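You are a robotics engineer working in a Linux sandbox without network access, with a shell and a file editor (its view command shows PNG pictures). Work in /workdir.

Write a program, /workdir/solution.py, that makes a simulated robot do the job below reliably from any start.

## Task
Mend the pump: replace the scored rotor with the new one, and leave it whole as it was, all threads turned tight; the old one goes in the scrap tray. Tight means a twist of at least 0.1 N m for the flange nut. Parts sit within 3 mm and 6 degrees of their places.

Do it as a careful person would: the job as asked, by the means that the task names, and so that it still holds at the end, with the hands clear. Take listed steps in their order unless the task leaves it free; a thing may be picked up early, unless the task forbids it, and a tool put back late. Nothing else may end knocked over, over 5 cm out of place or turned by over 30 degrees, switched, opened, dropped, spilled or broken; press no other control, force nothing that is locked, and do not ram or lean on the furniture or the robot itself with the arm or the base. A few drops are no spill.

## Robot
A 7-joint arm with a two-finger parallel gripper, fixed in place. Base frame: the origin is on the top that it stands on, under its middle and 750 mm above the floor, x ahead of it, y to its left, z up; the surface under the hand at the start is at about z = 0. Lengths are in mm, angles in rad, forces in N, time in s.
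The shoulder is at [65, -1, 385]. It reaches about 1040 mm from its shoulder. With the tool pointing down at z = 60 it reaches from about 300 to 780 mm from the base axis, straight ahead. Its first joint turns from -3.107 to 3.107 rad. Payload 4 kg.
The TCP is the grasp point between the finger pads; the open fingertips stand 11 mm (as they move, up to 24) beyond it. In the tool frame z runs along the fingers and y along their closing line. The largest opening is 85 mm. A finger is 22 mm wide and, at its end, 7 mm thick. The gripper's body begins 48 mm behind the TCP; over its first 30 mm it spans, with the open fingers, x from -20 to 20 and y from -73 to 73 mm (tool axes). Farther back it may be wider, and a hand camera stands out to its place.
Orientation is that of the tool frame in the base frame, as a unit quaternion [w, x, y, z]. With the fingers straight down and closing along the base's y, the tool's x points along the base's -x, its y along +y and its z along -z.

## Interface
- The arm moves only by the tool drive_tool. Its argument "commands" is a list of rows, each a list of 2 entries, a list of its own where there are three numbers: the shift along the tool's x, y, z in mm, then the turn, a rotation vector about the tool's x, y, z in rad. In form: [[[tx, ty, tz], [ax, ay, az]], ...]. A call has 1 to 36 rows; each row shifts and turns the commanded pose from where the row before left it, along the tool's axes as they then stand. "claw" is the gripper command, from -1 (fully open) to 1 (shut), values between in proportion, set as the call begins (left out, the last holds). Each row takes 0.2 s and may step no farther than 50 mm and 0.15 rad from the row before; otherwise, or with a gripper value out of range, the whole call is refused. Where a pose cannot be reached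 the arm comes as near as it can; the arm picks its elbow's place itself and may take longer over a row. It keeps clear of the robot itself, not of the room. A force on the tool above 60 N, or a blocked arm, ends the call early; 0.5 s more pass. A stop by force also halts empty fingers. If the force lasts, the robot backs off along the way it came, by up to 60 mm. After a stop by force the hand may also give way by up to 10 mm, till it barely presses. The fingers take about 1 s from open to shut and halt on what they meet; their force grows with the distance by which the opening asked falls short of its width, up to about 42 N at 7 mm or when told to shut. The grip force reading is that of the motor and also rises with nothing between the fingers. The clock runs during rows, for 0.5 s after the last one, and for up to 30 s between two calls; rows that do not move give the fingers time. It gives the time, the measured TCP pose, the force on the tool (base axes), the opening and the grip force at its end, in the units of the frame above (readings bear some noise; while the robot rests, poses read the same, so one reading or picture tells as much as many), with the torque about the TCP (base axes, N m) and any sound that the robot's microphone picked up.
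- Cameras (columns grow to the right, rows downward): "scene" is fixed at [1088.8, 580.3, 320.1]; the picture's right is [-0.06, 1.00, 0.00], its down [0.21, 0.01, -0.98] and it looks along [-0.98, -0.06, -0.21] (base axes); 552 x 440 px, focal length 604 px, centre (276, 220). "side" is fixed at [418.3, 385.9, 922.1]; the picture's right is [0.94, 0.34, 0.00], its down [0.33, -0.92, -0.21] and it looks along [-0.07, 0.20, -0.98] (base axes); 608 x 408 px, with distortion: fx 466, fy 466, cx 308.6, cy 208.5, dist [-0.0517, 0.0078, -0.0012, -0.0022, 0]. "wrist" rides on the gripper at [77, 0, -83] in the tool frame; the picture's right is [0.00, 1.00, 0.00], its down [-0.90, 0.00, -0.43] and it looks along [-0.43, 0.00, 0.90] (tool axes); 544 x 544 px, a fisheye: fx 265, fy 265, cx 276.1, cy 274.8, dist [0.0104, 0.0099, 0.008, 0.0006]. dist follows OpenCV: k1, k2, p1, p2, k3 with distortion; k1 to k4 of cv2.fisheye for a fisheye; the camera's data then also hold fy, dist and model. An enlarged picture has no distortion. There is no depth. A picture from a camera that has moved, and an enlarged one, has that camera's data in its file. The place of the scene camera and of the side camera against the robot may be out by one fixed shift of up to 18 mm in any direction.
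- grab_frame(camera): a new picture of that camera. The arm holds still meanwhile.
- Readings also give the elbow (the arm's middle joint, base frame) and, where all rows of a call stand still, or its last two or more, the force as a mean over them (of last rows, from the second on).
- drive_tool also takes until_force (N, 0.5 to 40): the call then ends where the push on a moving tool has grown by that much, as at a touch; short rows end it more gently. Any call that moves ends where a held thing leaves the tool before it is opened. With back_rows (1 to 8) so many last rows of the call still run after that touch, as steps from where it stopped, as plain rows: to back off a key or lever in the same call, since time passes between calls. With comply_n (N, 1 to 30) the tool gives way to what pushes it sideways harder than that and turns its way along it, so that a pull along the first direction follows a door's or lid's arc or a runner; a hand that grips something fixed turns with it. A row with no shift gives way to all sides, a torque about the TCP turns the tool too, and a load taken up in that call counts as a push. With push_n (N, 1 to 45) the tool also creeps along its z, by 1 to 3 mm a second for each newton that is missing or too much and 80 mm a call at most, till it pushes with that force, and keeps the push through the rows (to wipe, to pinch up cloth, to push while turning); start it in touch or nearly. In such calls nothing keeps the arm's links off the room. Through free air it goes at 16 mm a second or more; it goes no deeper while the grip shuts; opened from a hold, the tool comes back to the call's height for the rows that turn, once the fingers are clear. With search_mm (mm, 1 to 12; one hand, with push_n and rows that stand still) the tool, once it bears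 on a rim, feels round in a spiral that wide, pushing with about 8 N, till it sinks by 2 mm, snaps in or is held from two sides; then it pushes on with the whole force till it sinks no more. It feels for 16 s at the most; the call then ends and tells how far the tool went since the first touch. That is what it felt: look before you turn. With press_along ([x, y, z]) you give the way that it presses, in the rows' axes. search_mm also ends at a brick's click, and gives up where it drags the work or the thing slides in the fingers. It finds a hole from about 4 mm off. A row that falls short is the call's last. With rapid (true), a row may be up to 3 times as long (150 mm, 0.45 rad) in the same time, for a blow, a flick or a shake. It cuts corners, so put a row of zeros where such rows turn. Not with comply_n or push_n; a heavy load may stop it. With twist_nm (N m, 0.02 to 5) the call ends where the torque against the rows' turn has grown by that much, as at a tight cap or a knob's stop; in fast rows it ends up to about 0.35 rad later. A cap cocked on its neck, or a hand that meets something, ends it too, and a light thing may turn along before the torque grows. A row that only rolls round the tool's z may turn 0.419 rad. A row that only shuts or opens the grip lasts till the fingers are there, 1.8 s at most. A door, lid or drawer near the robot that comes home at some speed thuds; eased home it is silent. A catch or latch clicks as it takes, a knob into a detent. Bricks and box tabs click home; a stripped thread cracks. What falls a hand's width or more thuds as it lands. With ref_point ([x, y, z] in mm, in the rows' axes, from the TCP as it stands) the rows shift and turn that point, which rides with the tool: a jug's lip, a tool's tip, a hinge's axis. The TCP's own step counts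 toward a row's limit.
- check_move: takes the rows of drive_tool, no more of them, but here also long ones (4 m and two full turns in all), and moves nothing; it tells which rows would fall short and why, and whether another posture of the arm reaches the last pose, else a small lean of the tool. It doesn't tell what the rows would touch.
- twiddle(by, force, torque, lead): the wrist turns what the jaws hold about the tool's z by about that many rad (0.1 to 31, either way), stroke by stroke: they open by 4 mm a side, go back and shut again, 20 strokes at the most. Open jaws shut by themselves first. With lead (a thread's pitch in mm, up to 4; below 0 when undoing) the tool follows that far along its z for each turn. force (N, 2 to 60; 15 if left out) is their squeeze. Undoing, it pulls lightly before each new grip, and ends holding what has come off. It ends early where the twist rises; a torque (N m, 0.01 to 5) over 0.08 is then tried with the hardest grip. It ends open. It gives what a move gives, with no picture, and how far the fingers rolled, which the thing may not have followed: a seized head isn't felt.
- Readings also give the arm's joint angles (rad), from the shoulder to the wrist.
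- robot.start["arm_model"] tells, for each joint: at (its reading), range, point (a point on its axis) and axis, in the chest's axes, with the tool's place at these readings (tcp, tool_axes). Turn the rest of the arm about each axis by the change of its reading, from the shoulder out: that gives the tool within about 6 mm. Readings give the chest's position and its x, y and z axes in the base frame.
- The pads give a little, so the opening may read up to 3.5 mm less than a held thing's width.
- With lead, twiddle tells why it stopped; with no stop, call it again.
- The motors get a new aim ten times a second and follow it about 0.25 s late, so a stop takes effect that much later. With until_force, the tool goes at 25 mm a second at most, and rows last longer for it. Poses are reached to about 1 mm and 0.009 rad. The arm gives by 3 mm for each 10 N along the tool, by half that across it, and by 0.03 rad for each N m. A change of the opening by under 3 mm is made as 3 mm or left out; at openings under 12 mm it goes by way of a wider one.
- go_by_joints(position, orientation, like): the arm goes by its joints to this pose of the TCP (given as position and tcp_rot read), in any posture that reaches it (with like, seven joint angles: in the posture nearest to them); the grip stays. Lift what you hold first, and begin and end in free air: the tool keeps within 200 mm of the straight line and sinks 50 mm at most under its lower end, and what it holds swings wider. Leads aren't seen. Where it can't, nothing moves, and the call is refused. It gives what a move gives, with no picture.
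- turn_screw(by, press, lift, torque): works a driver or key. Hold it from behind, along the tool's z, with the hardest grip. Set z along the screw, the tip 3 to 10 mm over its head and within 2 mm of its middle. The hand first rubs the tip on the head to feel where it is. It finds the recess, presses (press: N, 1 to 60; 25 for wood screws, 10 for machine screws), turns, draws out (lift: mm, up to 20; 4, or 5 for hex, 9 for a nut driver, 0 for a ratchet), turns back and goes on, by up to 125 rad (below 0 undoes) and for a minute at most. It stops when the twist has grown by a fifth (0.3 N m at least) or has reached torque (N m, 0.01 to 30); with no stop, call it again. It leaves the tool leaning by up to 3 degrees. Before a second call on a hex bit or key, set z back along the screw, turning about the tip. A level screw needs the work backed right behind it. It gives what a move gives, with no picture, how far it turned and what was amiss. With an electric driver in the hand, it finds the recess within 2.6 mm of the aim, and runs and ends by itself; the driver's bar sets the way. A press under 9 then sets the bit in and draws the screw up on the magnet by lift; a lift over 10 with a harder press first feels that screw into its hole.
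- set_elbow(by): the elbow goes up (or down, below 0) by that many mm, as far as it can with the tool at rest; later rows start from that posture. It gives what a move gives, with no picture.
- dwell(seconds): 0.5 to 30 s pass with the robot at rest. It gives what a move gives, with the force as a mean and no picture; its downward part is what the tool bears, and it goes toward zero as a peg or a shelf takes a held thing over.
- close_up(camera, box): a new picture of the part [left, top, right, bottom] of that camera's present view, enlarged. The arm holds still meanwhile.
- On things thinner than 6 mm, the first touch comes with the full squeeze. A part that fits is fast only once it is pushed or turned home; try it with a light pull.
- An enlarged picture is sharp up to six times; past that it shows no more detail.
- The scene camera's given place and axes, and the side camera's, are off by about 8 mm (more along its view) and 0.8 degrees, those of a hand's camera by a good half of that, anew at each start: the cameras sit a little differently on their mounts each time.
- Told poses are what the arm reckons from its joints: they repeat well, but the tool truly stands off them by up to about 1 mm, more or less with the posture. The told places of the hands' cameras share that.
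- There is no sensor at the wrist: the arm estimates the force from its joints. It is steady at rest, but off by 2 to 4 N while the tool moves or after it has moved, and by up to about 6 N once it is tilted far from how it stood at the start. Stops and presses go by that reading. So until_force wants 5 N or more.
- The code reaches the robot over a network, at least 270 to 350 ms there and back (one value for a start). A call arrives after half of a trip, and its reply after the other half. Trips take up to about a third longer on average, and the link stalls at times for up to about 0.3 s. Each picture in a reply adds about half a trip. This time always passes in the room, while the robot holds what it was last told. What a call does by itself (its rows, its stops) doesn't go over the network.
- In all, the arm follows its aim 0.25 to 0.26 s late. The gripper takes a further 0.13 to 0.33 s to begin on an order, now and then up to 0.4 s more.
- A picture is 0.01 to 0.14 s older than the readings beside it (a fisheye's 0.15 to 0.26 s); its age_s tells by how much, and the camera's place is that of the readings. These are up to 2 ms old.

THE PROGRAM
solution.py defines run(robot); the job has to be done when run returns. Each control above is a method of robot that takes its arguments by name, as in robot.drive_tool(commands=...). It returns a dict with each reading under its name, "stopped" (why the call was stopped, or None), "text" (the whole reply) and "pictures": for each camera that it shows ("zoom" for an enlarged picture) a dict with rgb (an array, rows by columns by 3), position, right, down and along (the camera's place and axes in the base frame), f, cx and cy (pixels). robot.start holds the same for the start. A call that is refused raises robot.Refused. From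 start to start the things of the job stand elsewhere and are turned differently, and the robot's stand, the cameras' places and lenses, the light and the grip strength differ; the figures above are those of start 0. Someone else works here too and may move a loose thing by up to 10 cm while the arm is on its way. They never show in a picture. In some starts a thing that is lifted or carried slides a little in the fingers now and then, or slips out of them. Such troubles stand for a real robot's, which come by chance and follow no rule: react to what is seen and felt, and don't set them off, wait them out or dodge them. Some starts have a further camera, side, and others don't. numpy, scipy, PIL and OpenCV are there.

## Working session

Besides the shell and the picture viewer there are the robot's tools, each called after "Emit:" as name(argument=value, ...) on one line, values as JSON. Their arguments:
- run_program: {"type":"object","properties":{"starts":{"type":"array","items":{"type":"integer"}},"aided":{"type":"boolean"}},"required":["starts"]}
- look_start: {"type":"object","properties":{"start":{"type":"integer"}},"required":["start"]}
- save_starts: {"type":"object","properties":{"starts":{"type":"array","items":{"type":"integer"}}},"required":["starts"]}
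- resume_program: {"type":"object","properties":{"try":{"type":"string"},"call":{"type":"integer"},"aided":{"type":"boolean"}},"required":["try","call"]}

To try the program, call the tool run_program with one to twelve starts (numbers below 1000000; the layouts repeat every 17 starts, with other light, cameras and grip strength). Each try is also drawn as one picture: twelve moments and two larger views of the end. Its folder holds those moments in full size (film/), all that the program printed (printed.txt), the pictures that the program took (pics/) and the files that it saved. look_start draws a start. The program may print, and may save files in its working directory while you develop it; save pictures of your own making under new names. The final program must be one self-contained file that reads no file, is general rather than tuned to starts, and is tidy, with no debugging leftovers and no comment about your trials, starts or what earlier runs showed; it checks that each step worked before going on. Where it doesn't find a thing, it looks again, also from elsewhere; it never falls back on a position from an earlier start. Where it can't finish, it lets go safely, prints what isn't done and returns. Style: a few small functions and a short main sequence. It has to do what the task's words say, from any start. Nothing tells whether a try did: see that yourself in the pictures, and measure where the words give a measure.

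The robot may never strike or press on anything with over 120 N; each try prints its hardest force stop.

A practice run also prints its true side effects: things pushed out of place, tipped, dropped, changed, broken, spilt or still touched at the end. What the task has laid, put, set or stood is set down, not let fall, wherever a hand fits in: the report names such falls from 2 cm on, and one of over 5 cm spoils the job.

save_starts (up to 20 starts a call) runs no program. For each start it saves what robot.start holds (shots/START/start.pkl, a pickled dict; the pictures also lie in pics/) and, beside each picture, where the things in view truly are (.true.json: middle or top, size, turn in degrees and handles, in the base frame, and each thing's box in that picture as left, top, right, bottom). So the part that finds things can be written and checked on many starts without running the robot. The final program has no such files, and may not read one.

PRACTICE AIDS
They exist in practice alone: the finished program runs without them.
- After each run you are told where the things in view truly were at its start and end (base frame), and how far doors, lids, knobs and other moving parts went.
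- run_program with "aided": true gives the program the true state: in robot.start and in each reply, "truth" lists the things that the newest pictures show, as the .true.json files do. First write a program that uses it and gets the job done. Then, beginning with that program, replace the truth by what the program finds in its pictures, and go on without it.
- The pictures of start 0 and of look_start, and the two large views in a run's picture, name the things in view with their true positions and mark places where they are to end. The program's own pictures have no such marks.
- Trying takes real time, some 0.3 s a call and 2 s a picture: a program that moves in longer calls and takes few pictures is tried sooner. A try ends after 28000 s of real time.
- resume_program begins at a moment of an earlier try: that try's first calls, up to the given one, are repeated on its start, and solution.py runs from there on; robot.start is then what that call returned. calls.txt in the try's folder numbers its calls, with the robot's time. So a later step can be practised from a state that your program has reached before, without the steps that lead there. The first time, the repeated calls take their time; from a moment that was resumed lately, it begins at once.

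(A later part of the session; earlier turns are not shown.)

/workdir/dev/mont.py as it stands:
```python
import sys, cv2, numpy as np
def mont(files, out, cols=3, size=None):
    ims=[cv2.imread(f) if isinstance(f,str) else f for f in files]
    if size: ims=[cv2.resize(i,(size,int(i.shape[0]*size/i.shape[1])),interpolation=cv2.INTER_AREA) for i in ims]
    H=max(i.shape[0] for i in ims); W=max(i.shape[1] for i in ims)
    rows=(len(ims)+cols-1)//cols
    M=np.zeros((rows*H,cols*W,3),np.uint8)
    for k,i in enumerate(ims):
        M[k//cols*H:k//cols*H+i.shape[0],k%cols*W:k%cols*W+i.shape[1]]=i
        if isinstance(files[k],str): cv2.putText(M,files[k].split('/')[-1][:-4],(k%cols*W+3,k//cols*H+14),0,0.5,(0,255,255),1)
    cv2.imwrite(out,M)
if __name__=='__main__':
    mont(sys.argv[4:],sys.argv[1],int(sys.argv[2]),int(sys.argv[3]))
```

View /workdir/dev/a.png

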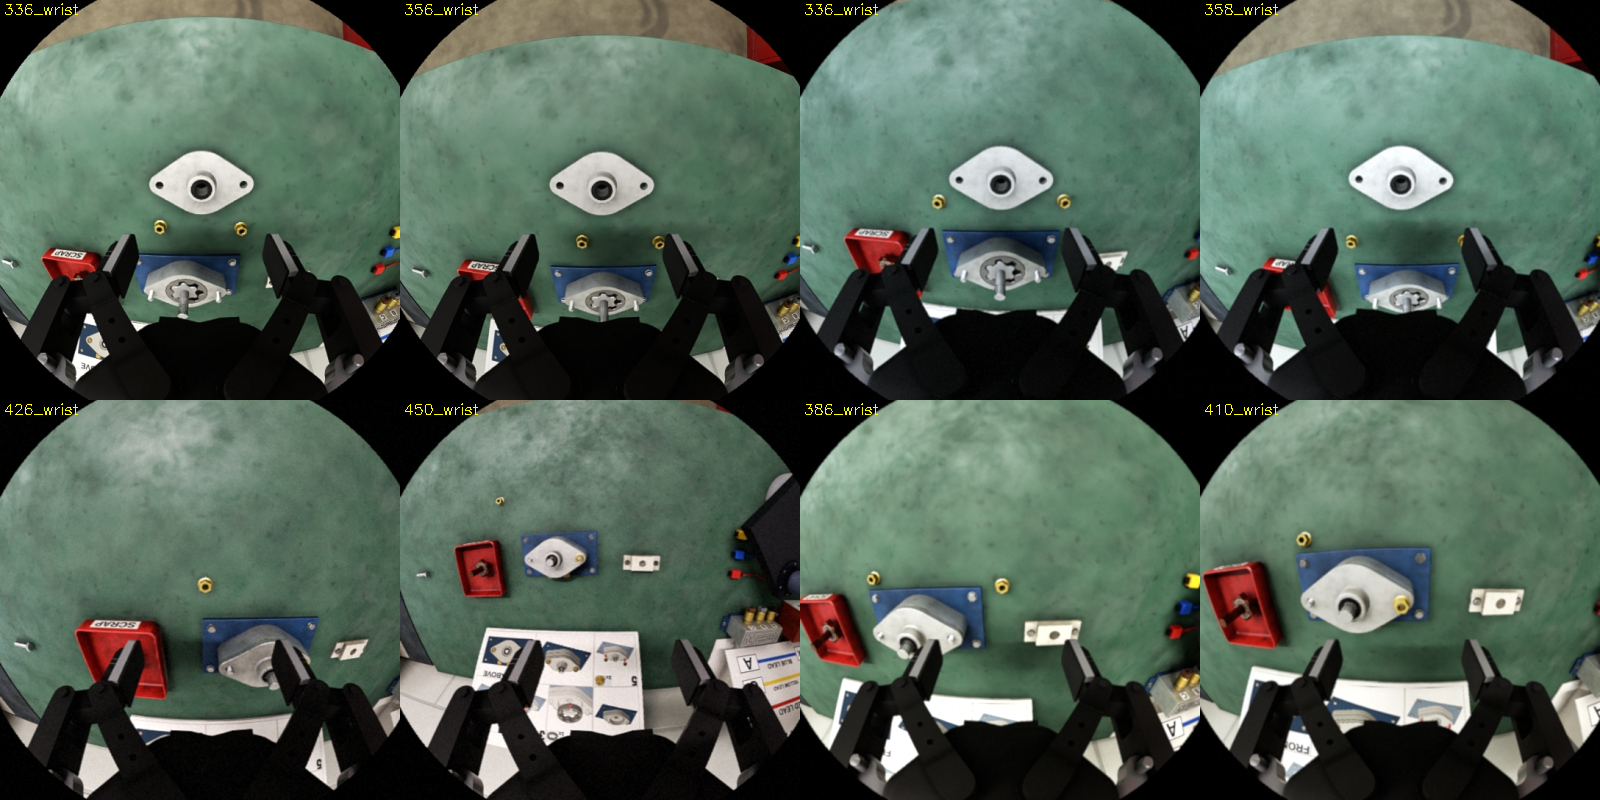

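```bash
cd /workdir; python3 dev/mont.py dev/b.png 3 500 runs/055_start5008/pics/{334,364,386}_wrist.png; md5sum solution.py
```

```text
1fcf4a0d4d0da90c42ef1f7893fb8680  solution.py
```

View /workdir/dev/b.png

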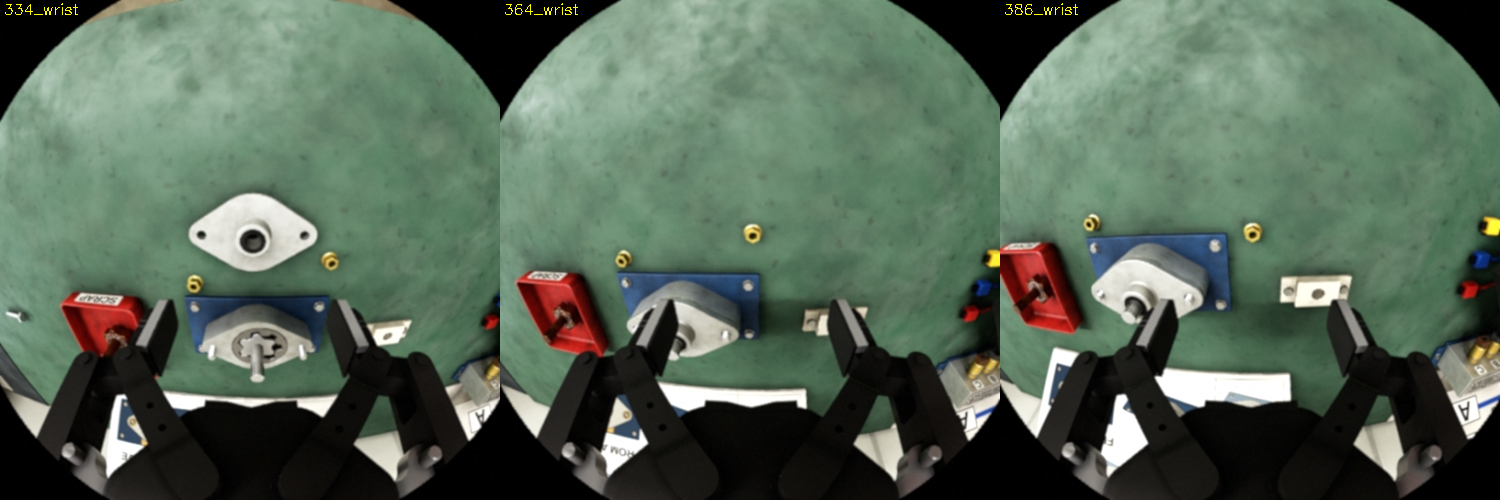

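Emit:
run_program(starts=[20001,31002,42003,53004,64005,75006,86007,97008,108009,219010,330011,441012])

```text
start 20001: the program ran to its end; ended at 1471 s after 436 calls; force stops 0; side effects: none; picture: runs/057_start20001/film.png
truly, at the start (base frame, mm): new rotor middle [189.0, 367.0, 33.0], turned 4.0 degrees; pump cover middle [254.0, 537.0, 49.0], turned 45.0 degrees; flange nut middle [219.0, 502.0, 51.0], turned 45.0 degrees; flange nut middle [290.0, 573.0, 51.0], turned 45.0 degrees; scored rotor middle [254.0, 537.0, 46.0], turned 45.0 degrees; pump scrap top [382.0, 693.0, 4.0], turned 45.0 degrees; leaflet middle [88.0, 716.0, 133.0], turned 35.0 degrees; yellow flat connector middle [-3.0, 188.0, 8.0], turned -45.0 degrees; blue flat connector middle [-39.0, 223.0, 8.0], turned -45.0 degrees
truly, at the end (base frame, mm): new rotor middle [255.0, 538.0, 46.0], turned -15.0 degrees; pump cover middle [255.0, 538.0, 49.0], turned 45.0 degrees; flange nut middle [219.0, 502.0, 51.0], turned 81.0 degrees; flange nut middle [290.0, 573.0, 51.0], turned -100.0 degrees; scored rotor middle [376.0, 683.0, 37.0], turned 45.0 degrees; pump scrap top [382.0, 693.0, 4.0], turned 45.0 degrees; scrap tray middle [382.0, 693.0, 16.0], turned 45.0 degrees; leaflet middle [88.0, 716.0, 133.0], turned 35.0 degrees; bolt middle [551.0, 863.0, 9.0], turned 45.0 degrees
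The pump is mended.

start 31002: the program ran to its end; ended at 1466 s after 454 calls; force stops 0; side effects: none; picture: runs/057_start31002/film.png
truly, at the start (base frame, mm): new rotor middle [297.0, 353.0, 33.0], turned -99.0 degrees; pump cover middle [510.0, 250.0, 49.0], turned 0.0 degrees; flange nut middle [460.0, 250.0, 51.0], turned 0.0 degrees; flange nut middle [560.0, 250.0, 51.0], turned 0.0 degrees; scored rotor middle [510.0, 250.0, 46.0], turned 0.0 degrees; pump scrap top [710.0, 270.0, 4.0], turned 0.0 degrees; scrap tray middle [710.0, 270.0, 16.0], turned 0.0 degrees; leaflet middle [599.0, 467.0, 133.0], turned -2.0 degrees
truly, at the end (base frame, mm): new rotor middle [510.0, 250.0, 46.0], turned -120.0 degrees; pump cover middle [510.0, 251.0, 49.0], turned 0.0 degrees; flange nut middle [460.0, 250.0, 51.0], turned 102.0 degrees; flange nut middle [560.0, 250.0, 51.0], turned 104.0 degrees; scored rotor middle [699.0, 266.0, 37.0], turned -1.0 degrees; pump scrap top [710.0, 270.0, 4.0], turned 0.0 degrees; leaflet middle [599.0, 467.0, 133.0], turned -2.0 degrees; scrap tray middle [710.0, 270.0, 16.0], turned 0.0 degrees; bolt middle [950.0, 270.0, 9.0], turned 0.0 degrees
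nut 1: it slipped out of the fingers
nut 2: it slipped out of the fingers
The pump is mended.

start 42003: the program ran to its end; ended at 1472 s after 428 calls; force stops 0; side effects: none; picture: runs/057_start42003/film.png
truly, at the start (base frame, mm): new rotor middle [245.0, 479.0, 37.0], turned 149.0 degrees; pump cover middle [361.0, 573.0, 49.0], turned 45.0 degrees; flange nut middle [325.0, 537.0, 51.0], turned 45.0 degrees; flange nut middle [396.0, 608.0, 51.0], turned 45.0 degrees; scored rotor middle [361.0, 573.0, 46.0], turned 45.0 degrees; pump scrap top [488.0, 728.0, 4.0], turned 45.0 degrees
truly, at the end (base frame, mm): new rotor middle [361.0, 573.0, 46.0], turned 165.0 degrees; pump cover middle [361.0, 574.0, 49.0], turned 45.0 degrees; flange nut middle [325.0, 537.0, 51.0], turned -98.0 degrees; flange nut middle [396.0, 608.0, 51.0], turned 141.0 degrees; scored rotor middle [481.0, 720.0, 37.0], turned 45.0 degrees; pump scrap top [488.0, 728.0, 4.0], turned 45.0 degrees; scrap tray middle [488.0, 728.0, 16.0], turned 45.0 degrees; leaflet middle [254.0, 813.0, 133.0], turned 46.0 degrees; bolt middle [657.0, 898.0, 9.0], turned 45.0 degrees
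The pump is mended.

start 53004: the program ran to its end; ended at 1456 s after 433 calls; force stops 0; side effects: none; picture: runs/057_start53004/film.png
truly, at the start (base frame, mm): new rotor middle [462.0, 329.0, 33.0], turned -6.0 degrees; pump cover middle [710.0, 150.0, 49.0], turned 0.0 degrees; flange nut middle [660.0, 150.0, 51.0], turned 0.0 degrees; flange nut middle [760.0, 150.0, 51.0], turned 0.0 degrees; scored rotor middle [710.0, 150.0, 46.0], turned 0.0 degrees; pump scrap top [910.0, 170.0, 4.0], turned 0.0 degrees; red flat connector middle [281.0, 185.0, 8.0], turned -90.0 degrees; leaflet middle [748.0, 401.0, 133.0], turned 4.0 degrees; blue flat connector middle [281.0, 135.0, 8.0], turned -90.0 degrees; yellow flat connector middle [281.0, 85.0, 8.0], turned -90.0 degrees
truly, at the end (base frame, mm): new rotor middle [710.0, 150.0, 46.0], turned -2.0 degrees; pump cover middle [711.0, 150.0, 49.0], turned 0.0 degrees; flange nut middle [660.0, 150.0, 51.0], turned -137.0 degrees; flange nut middle [760.0, 150.0, 51.0], turned 104.0 degrees; scored rotor middle [900.0, 167.0, 37.0], turned 0.0 degrees; pump scrap top [910.0, 170.0, 4.0], turned 0.0 degrees; scrap tray middle [910.0, 170.0, 16.0], turned 0.0 degrees; leaflet middle [748.0, 401.0, 133.0], turned 4.0 degrees; bolt middle [1150.0, 170.0, 9.0], turned 0.0 degrees
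The pump is mended.

start 64005: the program ran to its end; ended at 1456 s after 435 calls; force stops 0; side effects: none; picture: runs/057_start64005/film.png
truly, at the start (base frame, mm): new rotor middle [153.0, 451.0, 33.0], turned 165.0 degrees; pump cover middle [325.0, 537.0, 49.0], turned 45.0 degrees; flange nut middle [290.0, 502.0, 51.0], turned 45.0 degrees; flange nut middle [361.0, 573.0, 51.0], turned 45.0 degrees; scored rotor middle [325.0, 537.0, 46.0], turned 45.0 degrees; pump scrap top [452.0, 693.0, 4.0], turned 45.0 degrees; red flat connector middle [-3.0, 258.0, 8.0], turned -45.0 degrees; leaflet middle [138.0, 764.0, 133.0], turned 44.0 degrees; blue flat connector middle [32.0, 223.0, 8.0], turned -45.0 degrees; yellow flat connector middle [67.0, 188.0, 8.0], turned -45.0 degrees
truly, at the end (base frame, mm): new rotor middle [325.0, 538.0, 46.0], turned 165.0 degrees; pump cover middle [326.0, 538.0, 49.0], turned 45.0 degrees; flange nut middle [290.0, 502.0, 51.0], turned 84.0 degrees; flange nut middle [361.0, 573.0, 51.0], turned -96.0 degrees; scored rotor middle [447.0, 684.0, 37.0], turned 45.0 degrees; pump scrap top [452.0, 693.0, 4.0], turned 45.0 degrees; scrap tray middle [452.0, 693.0, 16.0], turned 45.0 degrees; leaflet middle [138.0, 764.0, 133.0], turned 44.0 degrees; bolt middle [622.0, 863.0, 9.0], turned 45.0 degrees
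The pump is mended.

start 75006: the program ran to its end; ended at 1475 s after 457 calls; force stops 0; side effects: none; picture: runs/057_start75006/film.png
truly, at the start (base frame, mm): new rotor middle [272.0, 414.0, 33.0], turned -110.0 degrees; pump cover middle [325.0, 537.0, 49.0], turned 45.0 degrees; flange nut middle [290.0, 502.0, 51.0], turned 45.0 degrees; flange nut middle [361.0, 573.0, 51.0], turned 45.0 degrees; scored rotor middle [325.0, 537.0, 46.0], turned 45.0 degrees; pump scrap top [452.0, 693.0, 4.0], turned 45.0 degrees; leaflet middle [137.0, 753.0, 133.0], turned 48.0 degrees; scrap tray middle [452.0, 693.0, 16.0], turned 45.0 degrees; red flat connector middle [-3.0, 258.0, 8.0], turned -45.0 degrees; blue flat connector middle [32.0, 223.0, 8.0], turned -45.0 degrees; yellow flat connector middle [67.0, 188.0, 8.0], turned -45.0 degrees
truly, at the end (base frame, mm): new rotor middle [325.0, 538.0, 46.0], turned -136.0 degrees; pump cover middle [326.0, 538.0, 49.0], turned 45.0 degrees; flange nut middle [290.0, 502.0, 51.0], turned 80.0 degrees; flange nut middle [361.0, 573.0, 51.0], turned -99.0 degrees; scored rotor middle [447.0, 683.0, 37.0], turned 45.0 degrees; pump scrap top [452.0, 693.0, 4.0], turned 45.0 degrees; scrap tray middle [452.0, 693.0, 16.0], turned 45.0 degrees; leaflet middle [137.0, 753.0, 133.0], turned 48.0 degrees; bolt middle [622.0, 863.0, 9.0], turned 45.0 degrees
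cover: it slipped out of the fingers
The pump is mended.

start 86007: the program ran to its end; ended at 1510 s after 454 calls; force stops 0; side effects: none; picture: runs/057_start86007/film.png
truly, at the start (base frame, mm): new rotor middle [110.0, 438.0, 33.0], turned 69.0 degrees; pump cover middle [325.0, 537.0, 49.0], turned 45.0 degrees; flange nut middle [290.0, 502.0, 51.0], turned 45.0 degrees; flange nut middle [361.0, 573.0, 51.0], turned 45.0 degrees; scored rotor middle [325.0, 537.0, 46.0], turned 45.0 degrees; pump scrap top [452.0, 693.0, 4.0], turned 45.0 degrees; leaflet middle [149.0, 712.0, 133.0], turned 42.0 degrees; red flat connector middle [-3.0, 258.0, 8.0], turned -45.0 degrees; blue flat connector middle [32.0, 223.0, 8.0], turned -45.0 degrees; yellow flat connector middle [67.0, 188.0, 8.0], turned -45.0 degrees
truly, at the end (base frame, mm): new rotor middle [325.0, 537.0, 46.0], turned 45.0 degrees; pump cover middle [326.0, 538.0, 49.0], turned 45.0 degrees; flange nut middle [290.0, 502.0, 51.0], turned 84.0 degrees; flange nut middle [361.0, 573.0, 51.0], turned -96.0 degrees; scored rotor middle [447.0, 683.0, 37.0], turned 48.0 degrees; pump scrap top [452.0, 693.0, 4.0], turned 45.0 degrees; scrap tray middle [452.0, 693.0, 16.0], turned 45.0 degrees; leaflet middle [149.0, 712.0, 133.0], turned 42.0 degrees; bolt middle [622.0, 863.0, 9.0], turned 45.0 degrees
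The pump is mended.

start 97008: the program ran to its end; ended at 1490 s after 460 calls; force stops 0; side effects: none; picture: runs/057_start97008/film.png
truly, at the start (base frame, mm): new rotor middle [169.0, 354.0, 33.0], turned -97.0 degrees; pump cover middle [325.0, 537.0, 49.0], turned 45.0 degrees; flange nut middle [290.0, 502.0, 51.0], turned 45.0 degrees; flange nut middle [361.0, 573.0, 51.0], turned 45.0 degrees; scored rotor middle [325.0, 537.0, 46.0], turned 45.0 degrees; pump scrap top [453.0, 693.0, 4.0], turned 45.0 degrees; scrap tray middle [453.0, 693.0, 16.0], turned 45.0 degrees
truly, at the end (base frame, mm): new rotor middle [325.0, 538.0, 46.0], turned -75.0 degrees; pump cover middle [326.0, 538.0, 49.0], turned 45.0 degrees; flange nut middle [290.0, 502.0, 51.0], turned 80.0 degrees; flange nut middle [361.0, 573.0, 51.0], turned -99.0 degrees; scored rotor middle [447.0, 683.0, 37.0], turned 45.0 degrees; pump scrap top [453.0, 693.0, 4.0], turned 45.0 degrees; scrap tray middle [453.0, 693.0, 16.0], turned 45.0 degrees; leaflet middle [130.0, 728.0, 133.0], turned 34.0 degrees; bolt middle [622.0, 863.0, 9.0], turned 45.0 degrees
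cover: it slipped out of the fingers
The pump is mended.

start 108009: the program ran to its end; ended at 1433 s after 429 calls; force stops 0; side effects: none; picture: runs/057_start108009/film.png
truly, at the start (base frame, mm): new rotor middle [-4.0, 427.0, 33.0], turned -153.0 degrees; pump cover middle [219.0, 502.0, 49.0], turned 45.0 degrees; flange nut middle [184.0, 467.0, 51.0], turned 45.0 degrees; flange nut middle [254.0, 537.0, 51.0], turned 45.0 degrees; scored rotor middle [219.0, 502.0, 46.0], turned 45.0 degrees; pump scrap top [346.0, 658.0, 4.0], turned 45.0 degrees; leaflet middle [113.0, 773.0, 133.0], turned 58.0 degrees; scrap tray middle [346.0, 658.0, 16.0], turned 45.0 degrees
truly, at the end (base frame, mm): new rotor middle [219.0, 502.0, 46.0], turned -135.0 degrees; pump cover middle [219.0, 502.0, 49.0], turned 45.0 degrees; flange nut middle [184.0, 467.0, 51.0], turned 79.0 degrees; flange nut middle [254.0, 537.0, 51.0], turned 80.0 degrees; scored rotor middle [342.0, 648.0, 37.0], turned 45.0 degrees; pump scrap top [346.0, 658.0, 4.0], turned 45.0 degrees; scrap tray middle [346.0, 658.0, 16.0], turned 45.0 degrees; leaflet middle [113.0, 773.0, 133.0], turned 58.0 degrees; bolt middle [516.0, 827.0, 9.0], turned 45.0 degrees
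The pump is mended.

start 219010: the program ran to its end; ended at 1466 s after 436 calls; force stops 0; side effects: none; picture: runs/057_start219010/film.png
truly, at the start (base frame, mm): new rotor middle [390.0, 610.0, 33.0], turned 31.0 degrees; pump cover middle [254.0, 608.0, 49.0], turned 45.0 degrees; flange nut middle [219.0, 573.0, 51.0], turned 45.0 degrees; flange nut middle [290.0, 644.0, 51.0], turned 45.0 degrees; scored rotor middle [254.0, 608.0, 46.0], turned 45.0 degrees; pump scrap top [382.0, 764.0, 4.0], turned 45.0 degrees; red flat connector middle [-74.0, 329.0, 8.0], turned -45.0 degrees; blue flat connector middle [-39.0, 294.0, 8.0], turned -45.0 degrees; hook-up chart middle [-434.0, 391.0, 158.0], turned 45.0 degrees; yellow flat connector middle [-3.0, 258.0, 8.0], turned -45.0 degrees
truly, at the end (base frame, mm): new rotor middle [255.0, 608.0, 46.0], turned 44.0 degrees; pump cover middle [255.0, 609.0, 49.0], turned 45.0 degrees; flange nut middle [219.0, 573.0, 51.0], turned 81.0 degrees; flange nut middle [290.0, 644.0, 51.0], turned -97.0 degrees; scored rotor middle [378.0, 753.0, 37.0], turned 46.0 degrees; pump scrap top [382.0, 764.0, 4.0], turned 45.0 degrees; scrap tray middle [382.0, 764.0, 16.0], turned 45.0 degrees; leaflet middle [120.0, 846.0, 133.0], turned 42.0 degrees; bolt middle [551.0, 933.0, 9.0], turned 45.0 degrees
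The pump is mended.

start 330011: the program ran to its end; ended at 1447 s after 439 calls; force stops 0; side effects: none; picture: runs/057_start330011/film.png
truly, at the start (base frame, mm): new rotor middle [221.0, 330.0, 33.0], turned 117.0 degrees; pump cover middle [254.0, 537.0, 49.0], turned 45.0 degrees; flange nut middle [219.0, 502.0, 51.0], turned 45.0 degrees; flange nut middle [290.0, 573.0, 51.0], turned 45.0 degrees; scored rotor middle [254.0, 537.0, 46.0], turned 45.0 degrees; pump scrap top [382.0, 693.0, 4.0], turned 45.0 degrees; red flat connector middle [-74.0, 258.0, 8.0], turned -45.0 degrees; blue flat connector middle [-39.0, 223.0, 8.0], turned -45.0 degrees; yellow flat connector middle [-3.0, 188.0, 8.0], turned -45.0 degrees; leaflet middle [106.0, 783.0, 133.0], turned 47.0 degrees
truly, at the end (base frame, mm): new rotor middle [255.0, 537.0, 46.0], turned 105.0 degrees; pump cover middle [255.0, 538.0, 49.0], turned 45.0 degrees; flange nut middle [219.0, 502.0, 51.0], turned 89.0 degrees; flange nut middle [290.0, 573.0, 51.0], turned -90.0 degrees; scored rotor middle [377.0, 682.0, 37.0], turned 46.0 degrees; pump scrap top [382.0, 693.0, 4.0], turned 45.0 degrees; scrap tray middle [382.0, 693.0, 16.0], turned 45.0 degrees; leaflet middle [106.0, 783.0, 133.0], turned 47.0 degrees; bolt middle [551.0, 863.0, 9.0], turned 45.0 degrees
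The pump is mended.

start 441012: the program ran to its end; ended at 1468 s after 431 calls; force stops 0; side effects: none; picture: runs/057_start441012/film.png
truly, at the start (base frame, mm): new rotor middle [462.0, 329.0, 33.0], turned -6.0 degrees; pump cover middle [710.0, 150.0, 49.0], turned 0.0 degrees; flange nut middle [660.0, 150.0, 51.0], turned 0.0 degrees; flange nut middle [760.0, 150.0, 51.0], turned 0.0 degrees; scored rotor middle [710.0, 150.0, 46.0], turned 0.0 degrees; pump scrap top [910.0, 170.0, 4.0], turned 0.0 degrees
truly, at the end (base frame, mm): new rotor middle [710.0, 150.0, 46.0], turned 0.0 degrees; pump cover middle [711.0, 150.0, 49.0], turned 0.0 degrees; flange nut middle [660.0, 150.0, 51.0], turned -140.0 degrees; flange nut middle [760.0, 150.0, 51.0], turned 102.0 degrees; scored rotor middle [899.0, 167.0, 37.0], turned 0.0 degrees; pump scrap top [910.0, 170.0, 4.0], turned 0.0 degrees; scrap tray middle [910.0, 170.0, 16.0], turned 0.0 degrees; leaflet middle [748.0, 401.0, 133.0], turned 4.0 degrees; bolt middle [1150.0, 170.0, 9.0], turned 0.0 degrees
The pump is mended.
```

```bash
cd /workdir; md5sum solution.py runs/05[567]_start*/solution.py | cut -c1-32 | sort | uniq -c; echo; cat runs/05[567]_start*/printed.txt | sort | uniq -c; echo; echo "tries with slips: $(grep -l slipped runs/05[567]_start*/printed.txt | wc -l)"; echo "tries with miss/touch: $(grep -lE 'missed|met something' runs/05[567]_start*/printed.txt | wc -l)"; echo; grep -nE "truth|pickle|imread|imwrite|np\.load|np\.save|[^._a-z]open\(|debug|TODO" solution.py; grep -n '#' solution.py | grep -v -- '-----' | cut -c1-130
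```

```text
     37 1fcf4a0d4d0da90c42ef1f7893fb8680

     36 The pump is mended.
      3 cover: it slipped out of the fingers
      1 cover: the fingers met something on the way down
      1 cover: the fingers missed it
      3 nut 1: it slipped out of the fingers
      1 nut 1: the fingers missed it
      4 nut 2: it slipped out of the fingers
      1 nut 2: the fingers missed it

tries with slips: 8
tries with miss/touch: 4

590:    def open(self, opening):
209:# Colours, as bounds on green / red and on blue / green.
214:# How far a fit may shift and turn a guess.
486:# The post on the robot's stand is in the arm's way beyond this azimuth; this posture leans away from it.
739:        if share and part.shape is COVER:  # Its outline is the same from either face.
929:    elif -2.6 < slant < 0:  # It points away from the camera: lay it down to be taken the other way round.
931:    elif load.shape is COVER and slant > 2:  # Stand it on one end and draw the fingers from under it.
```

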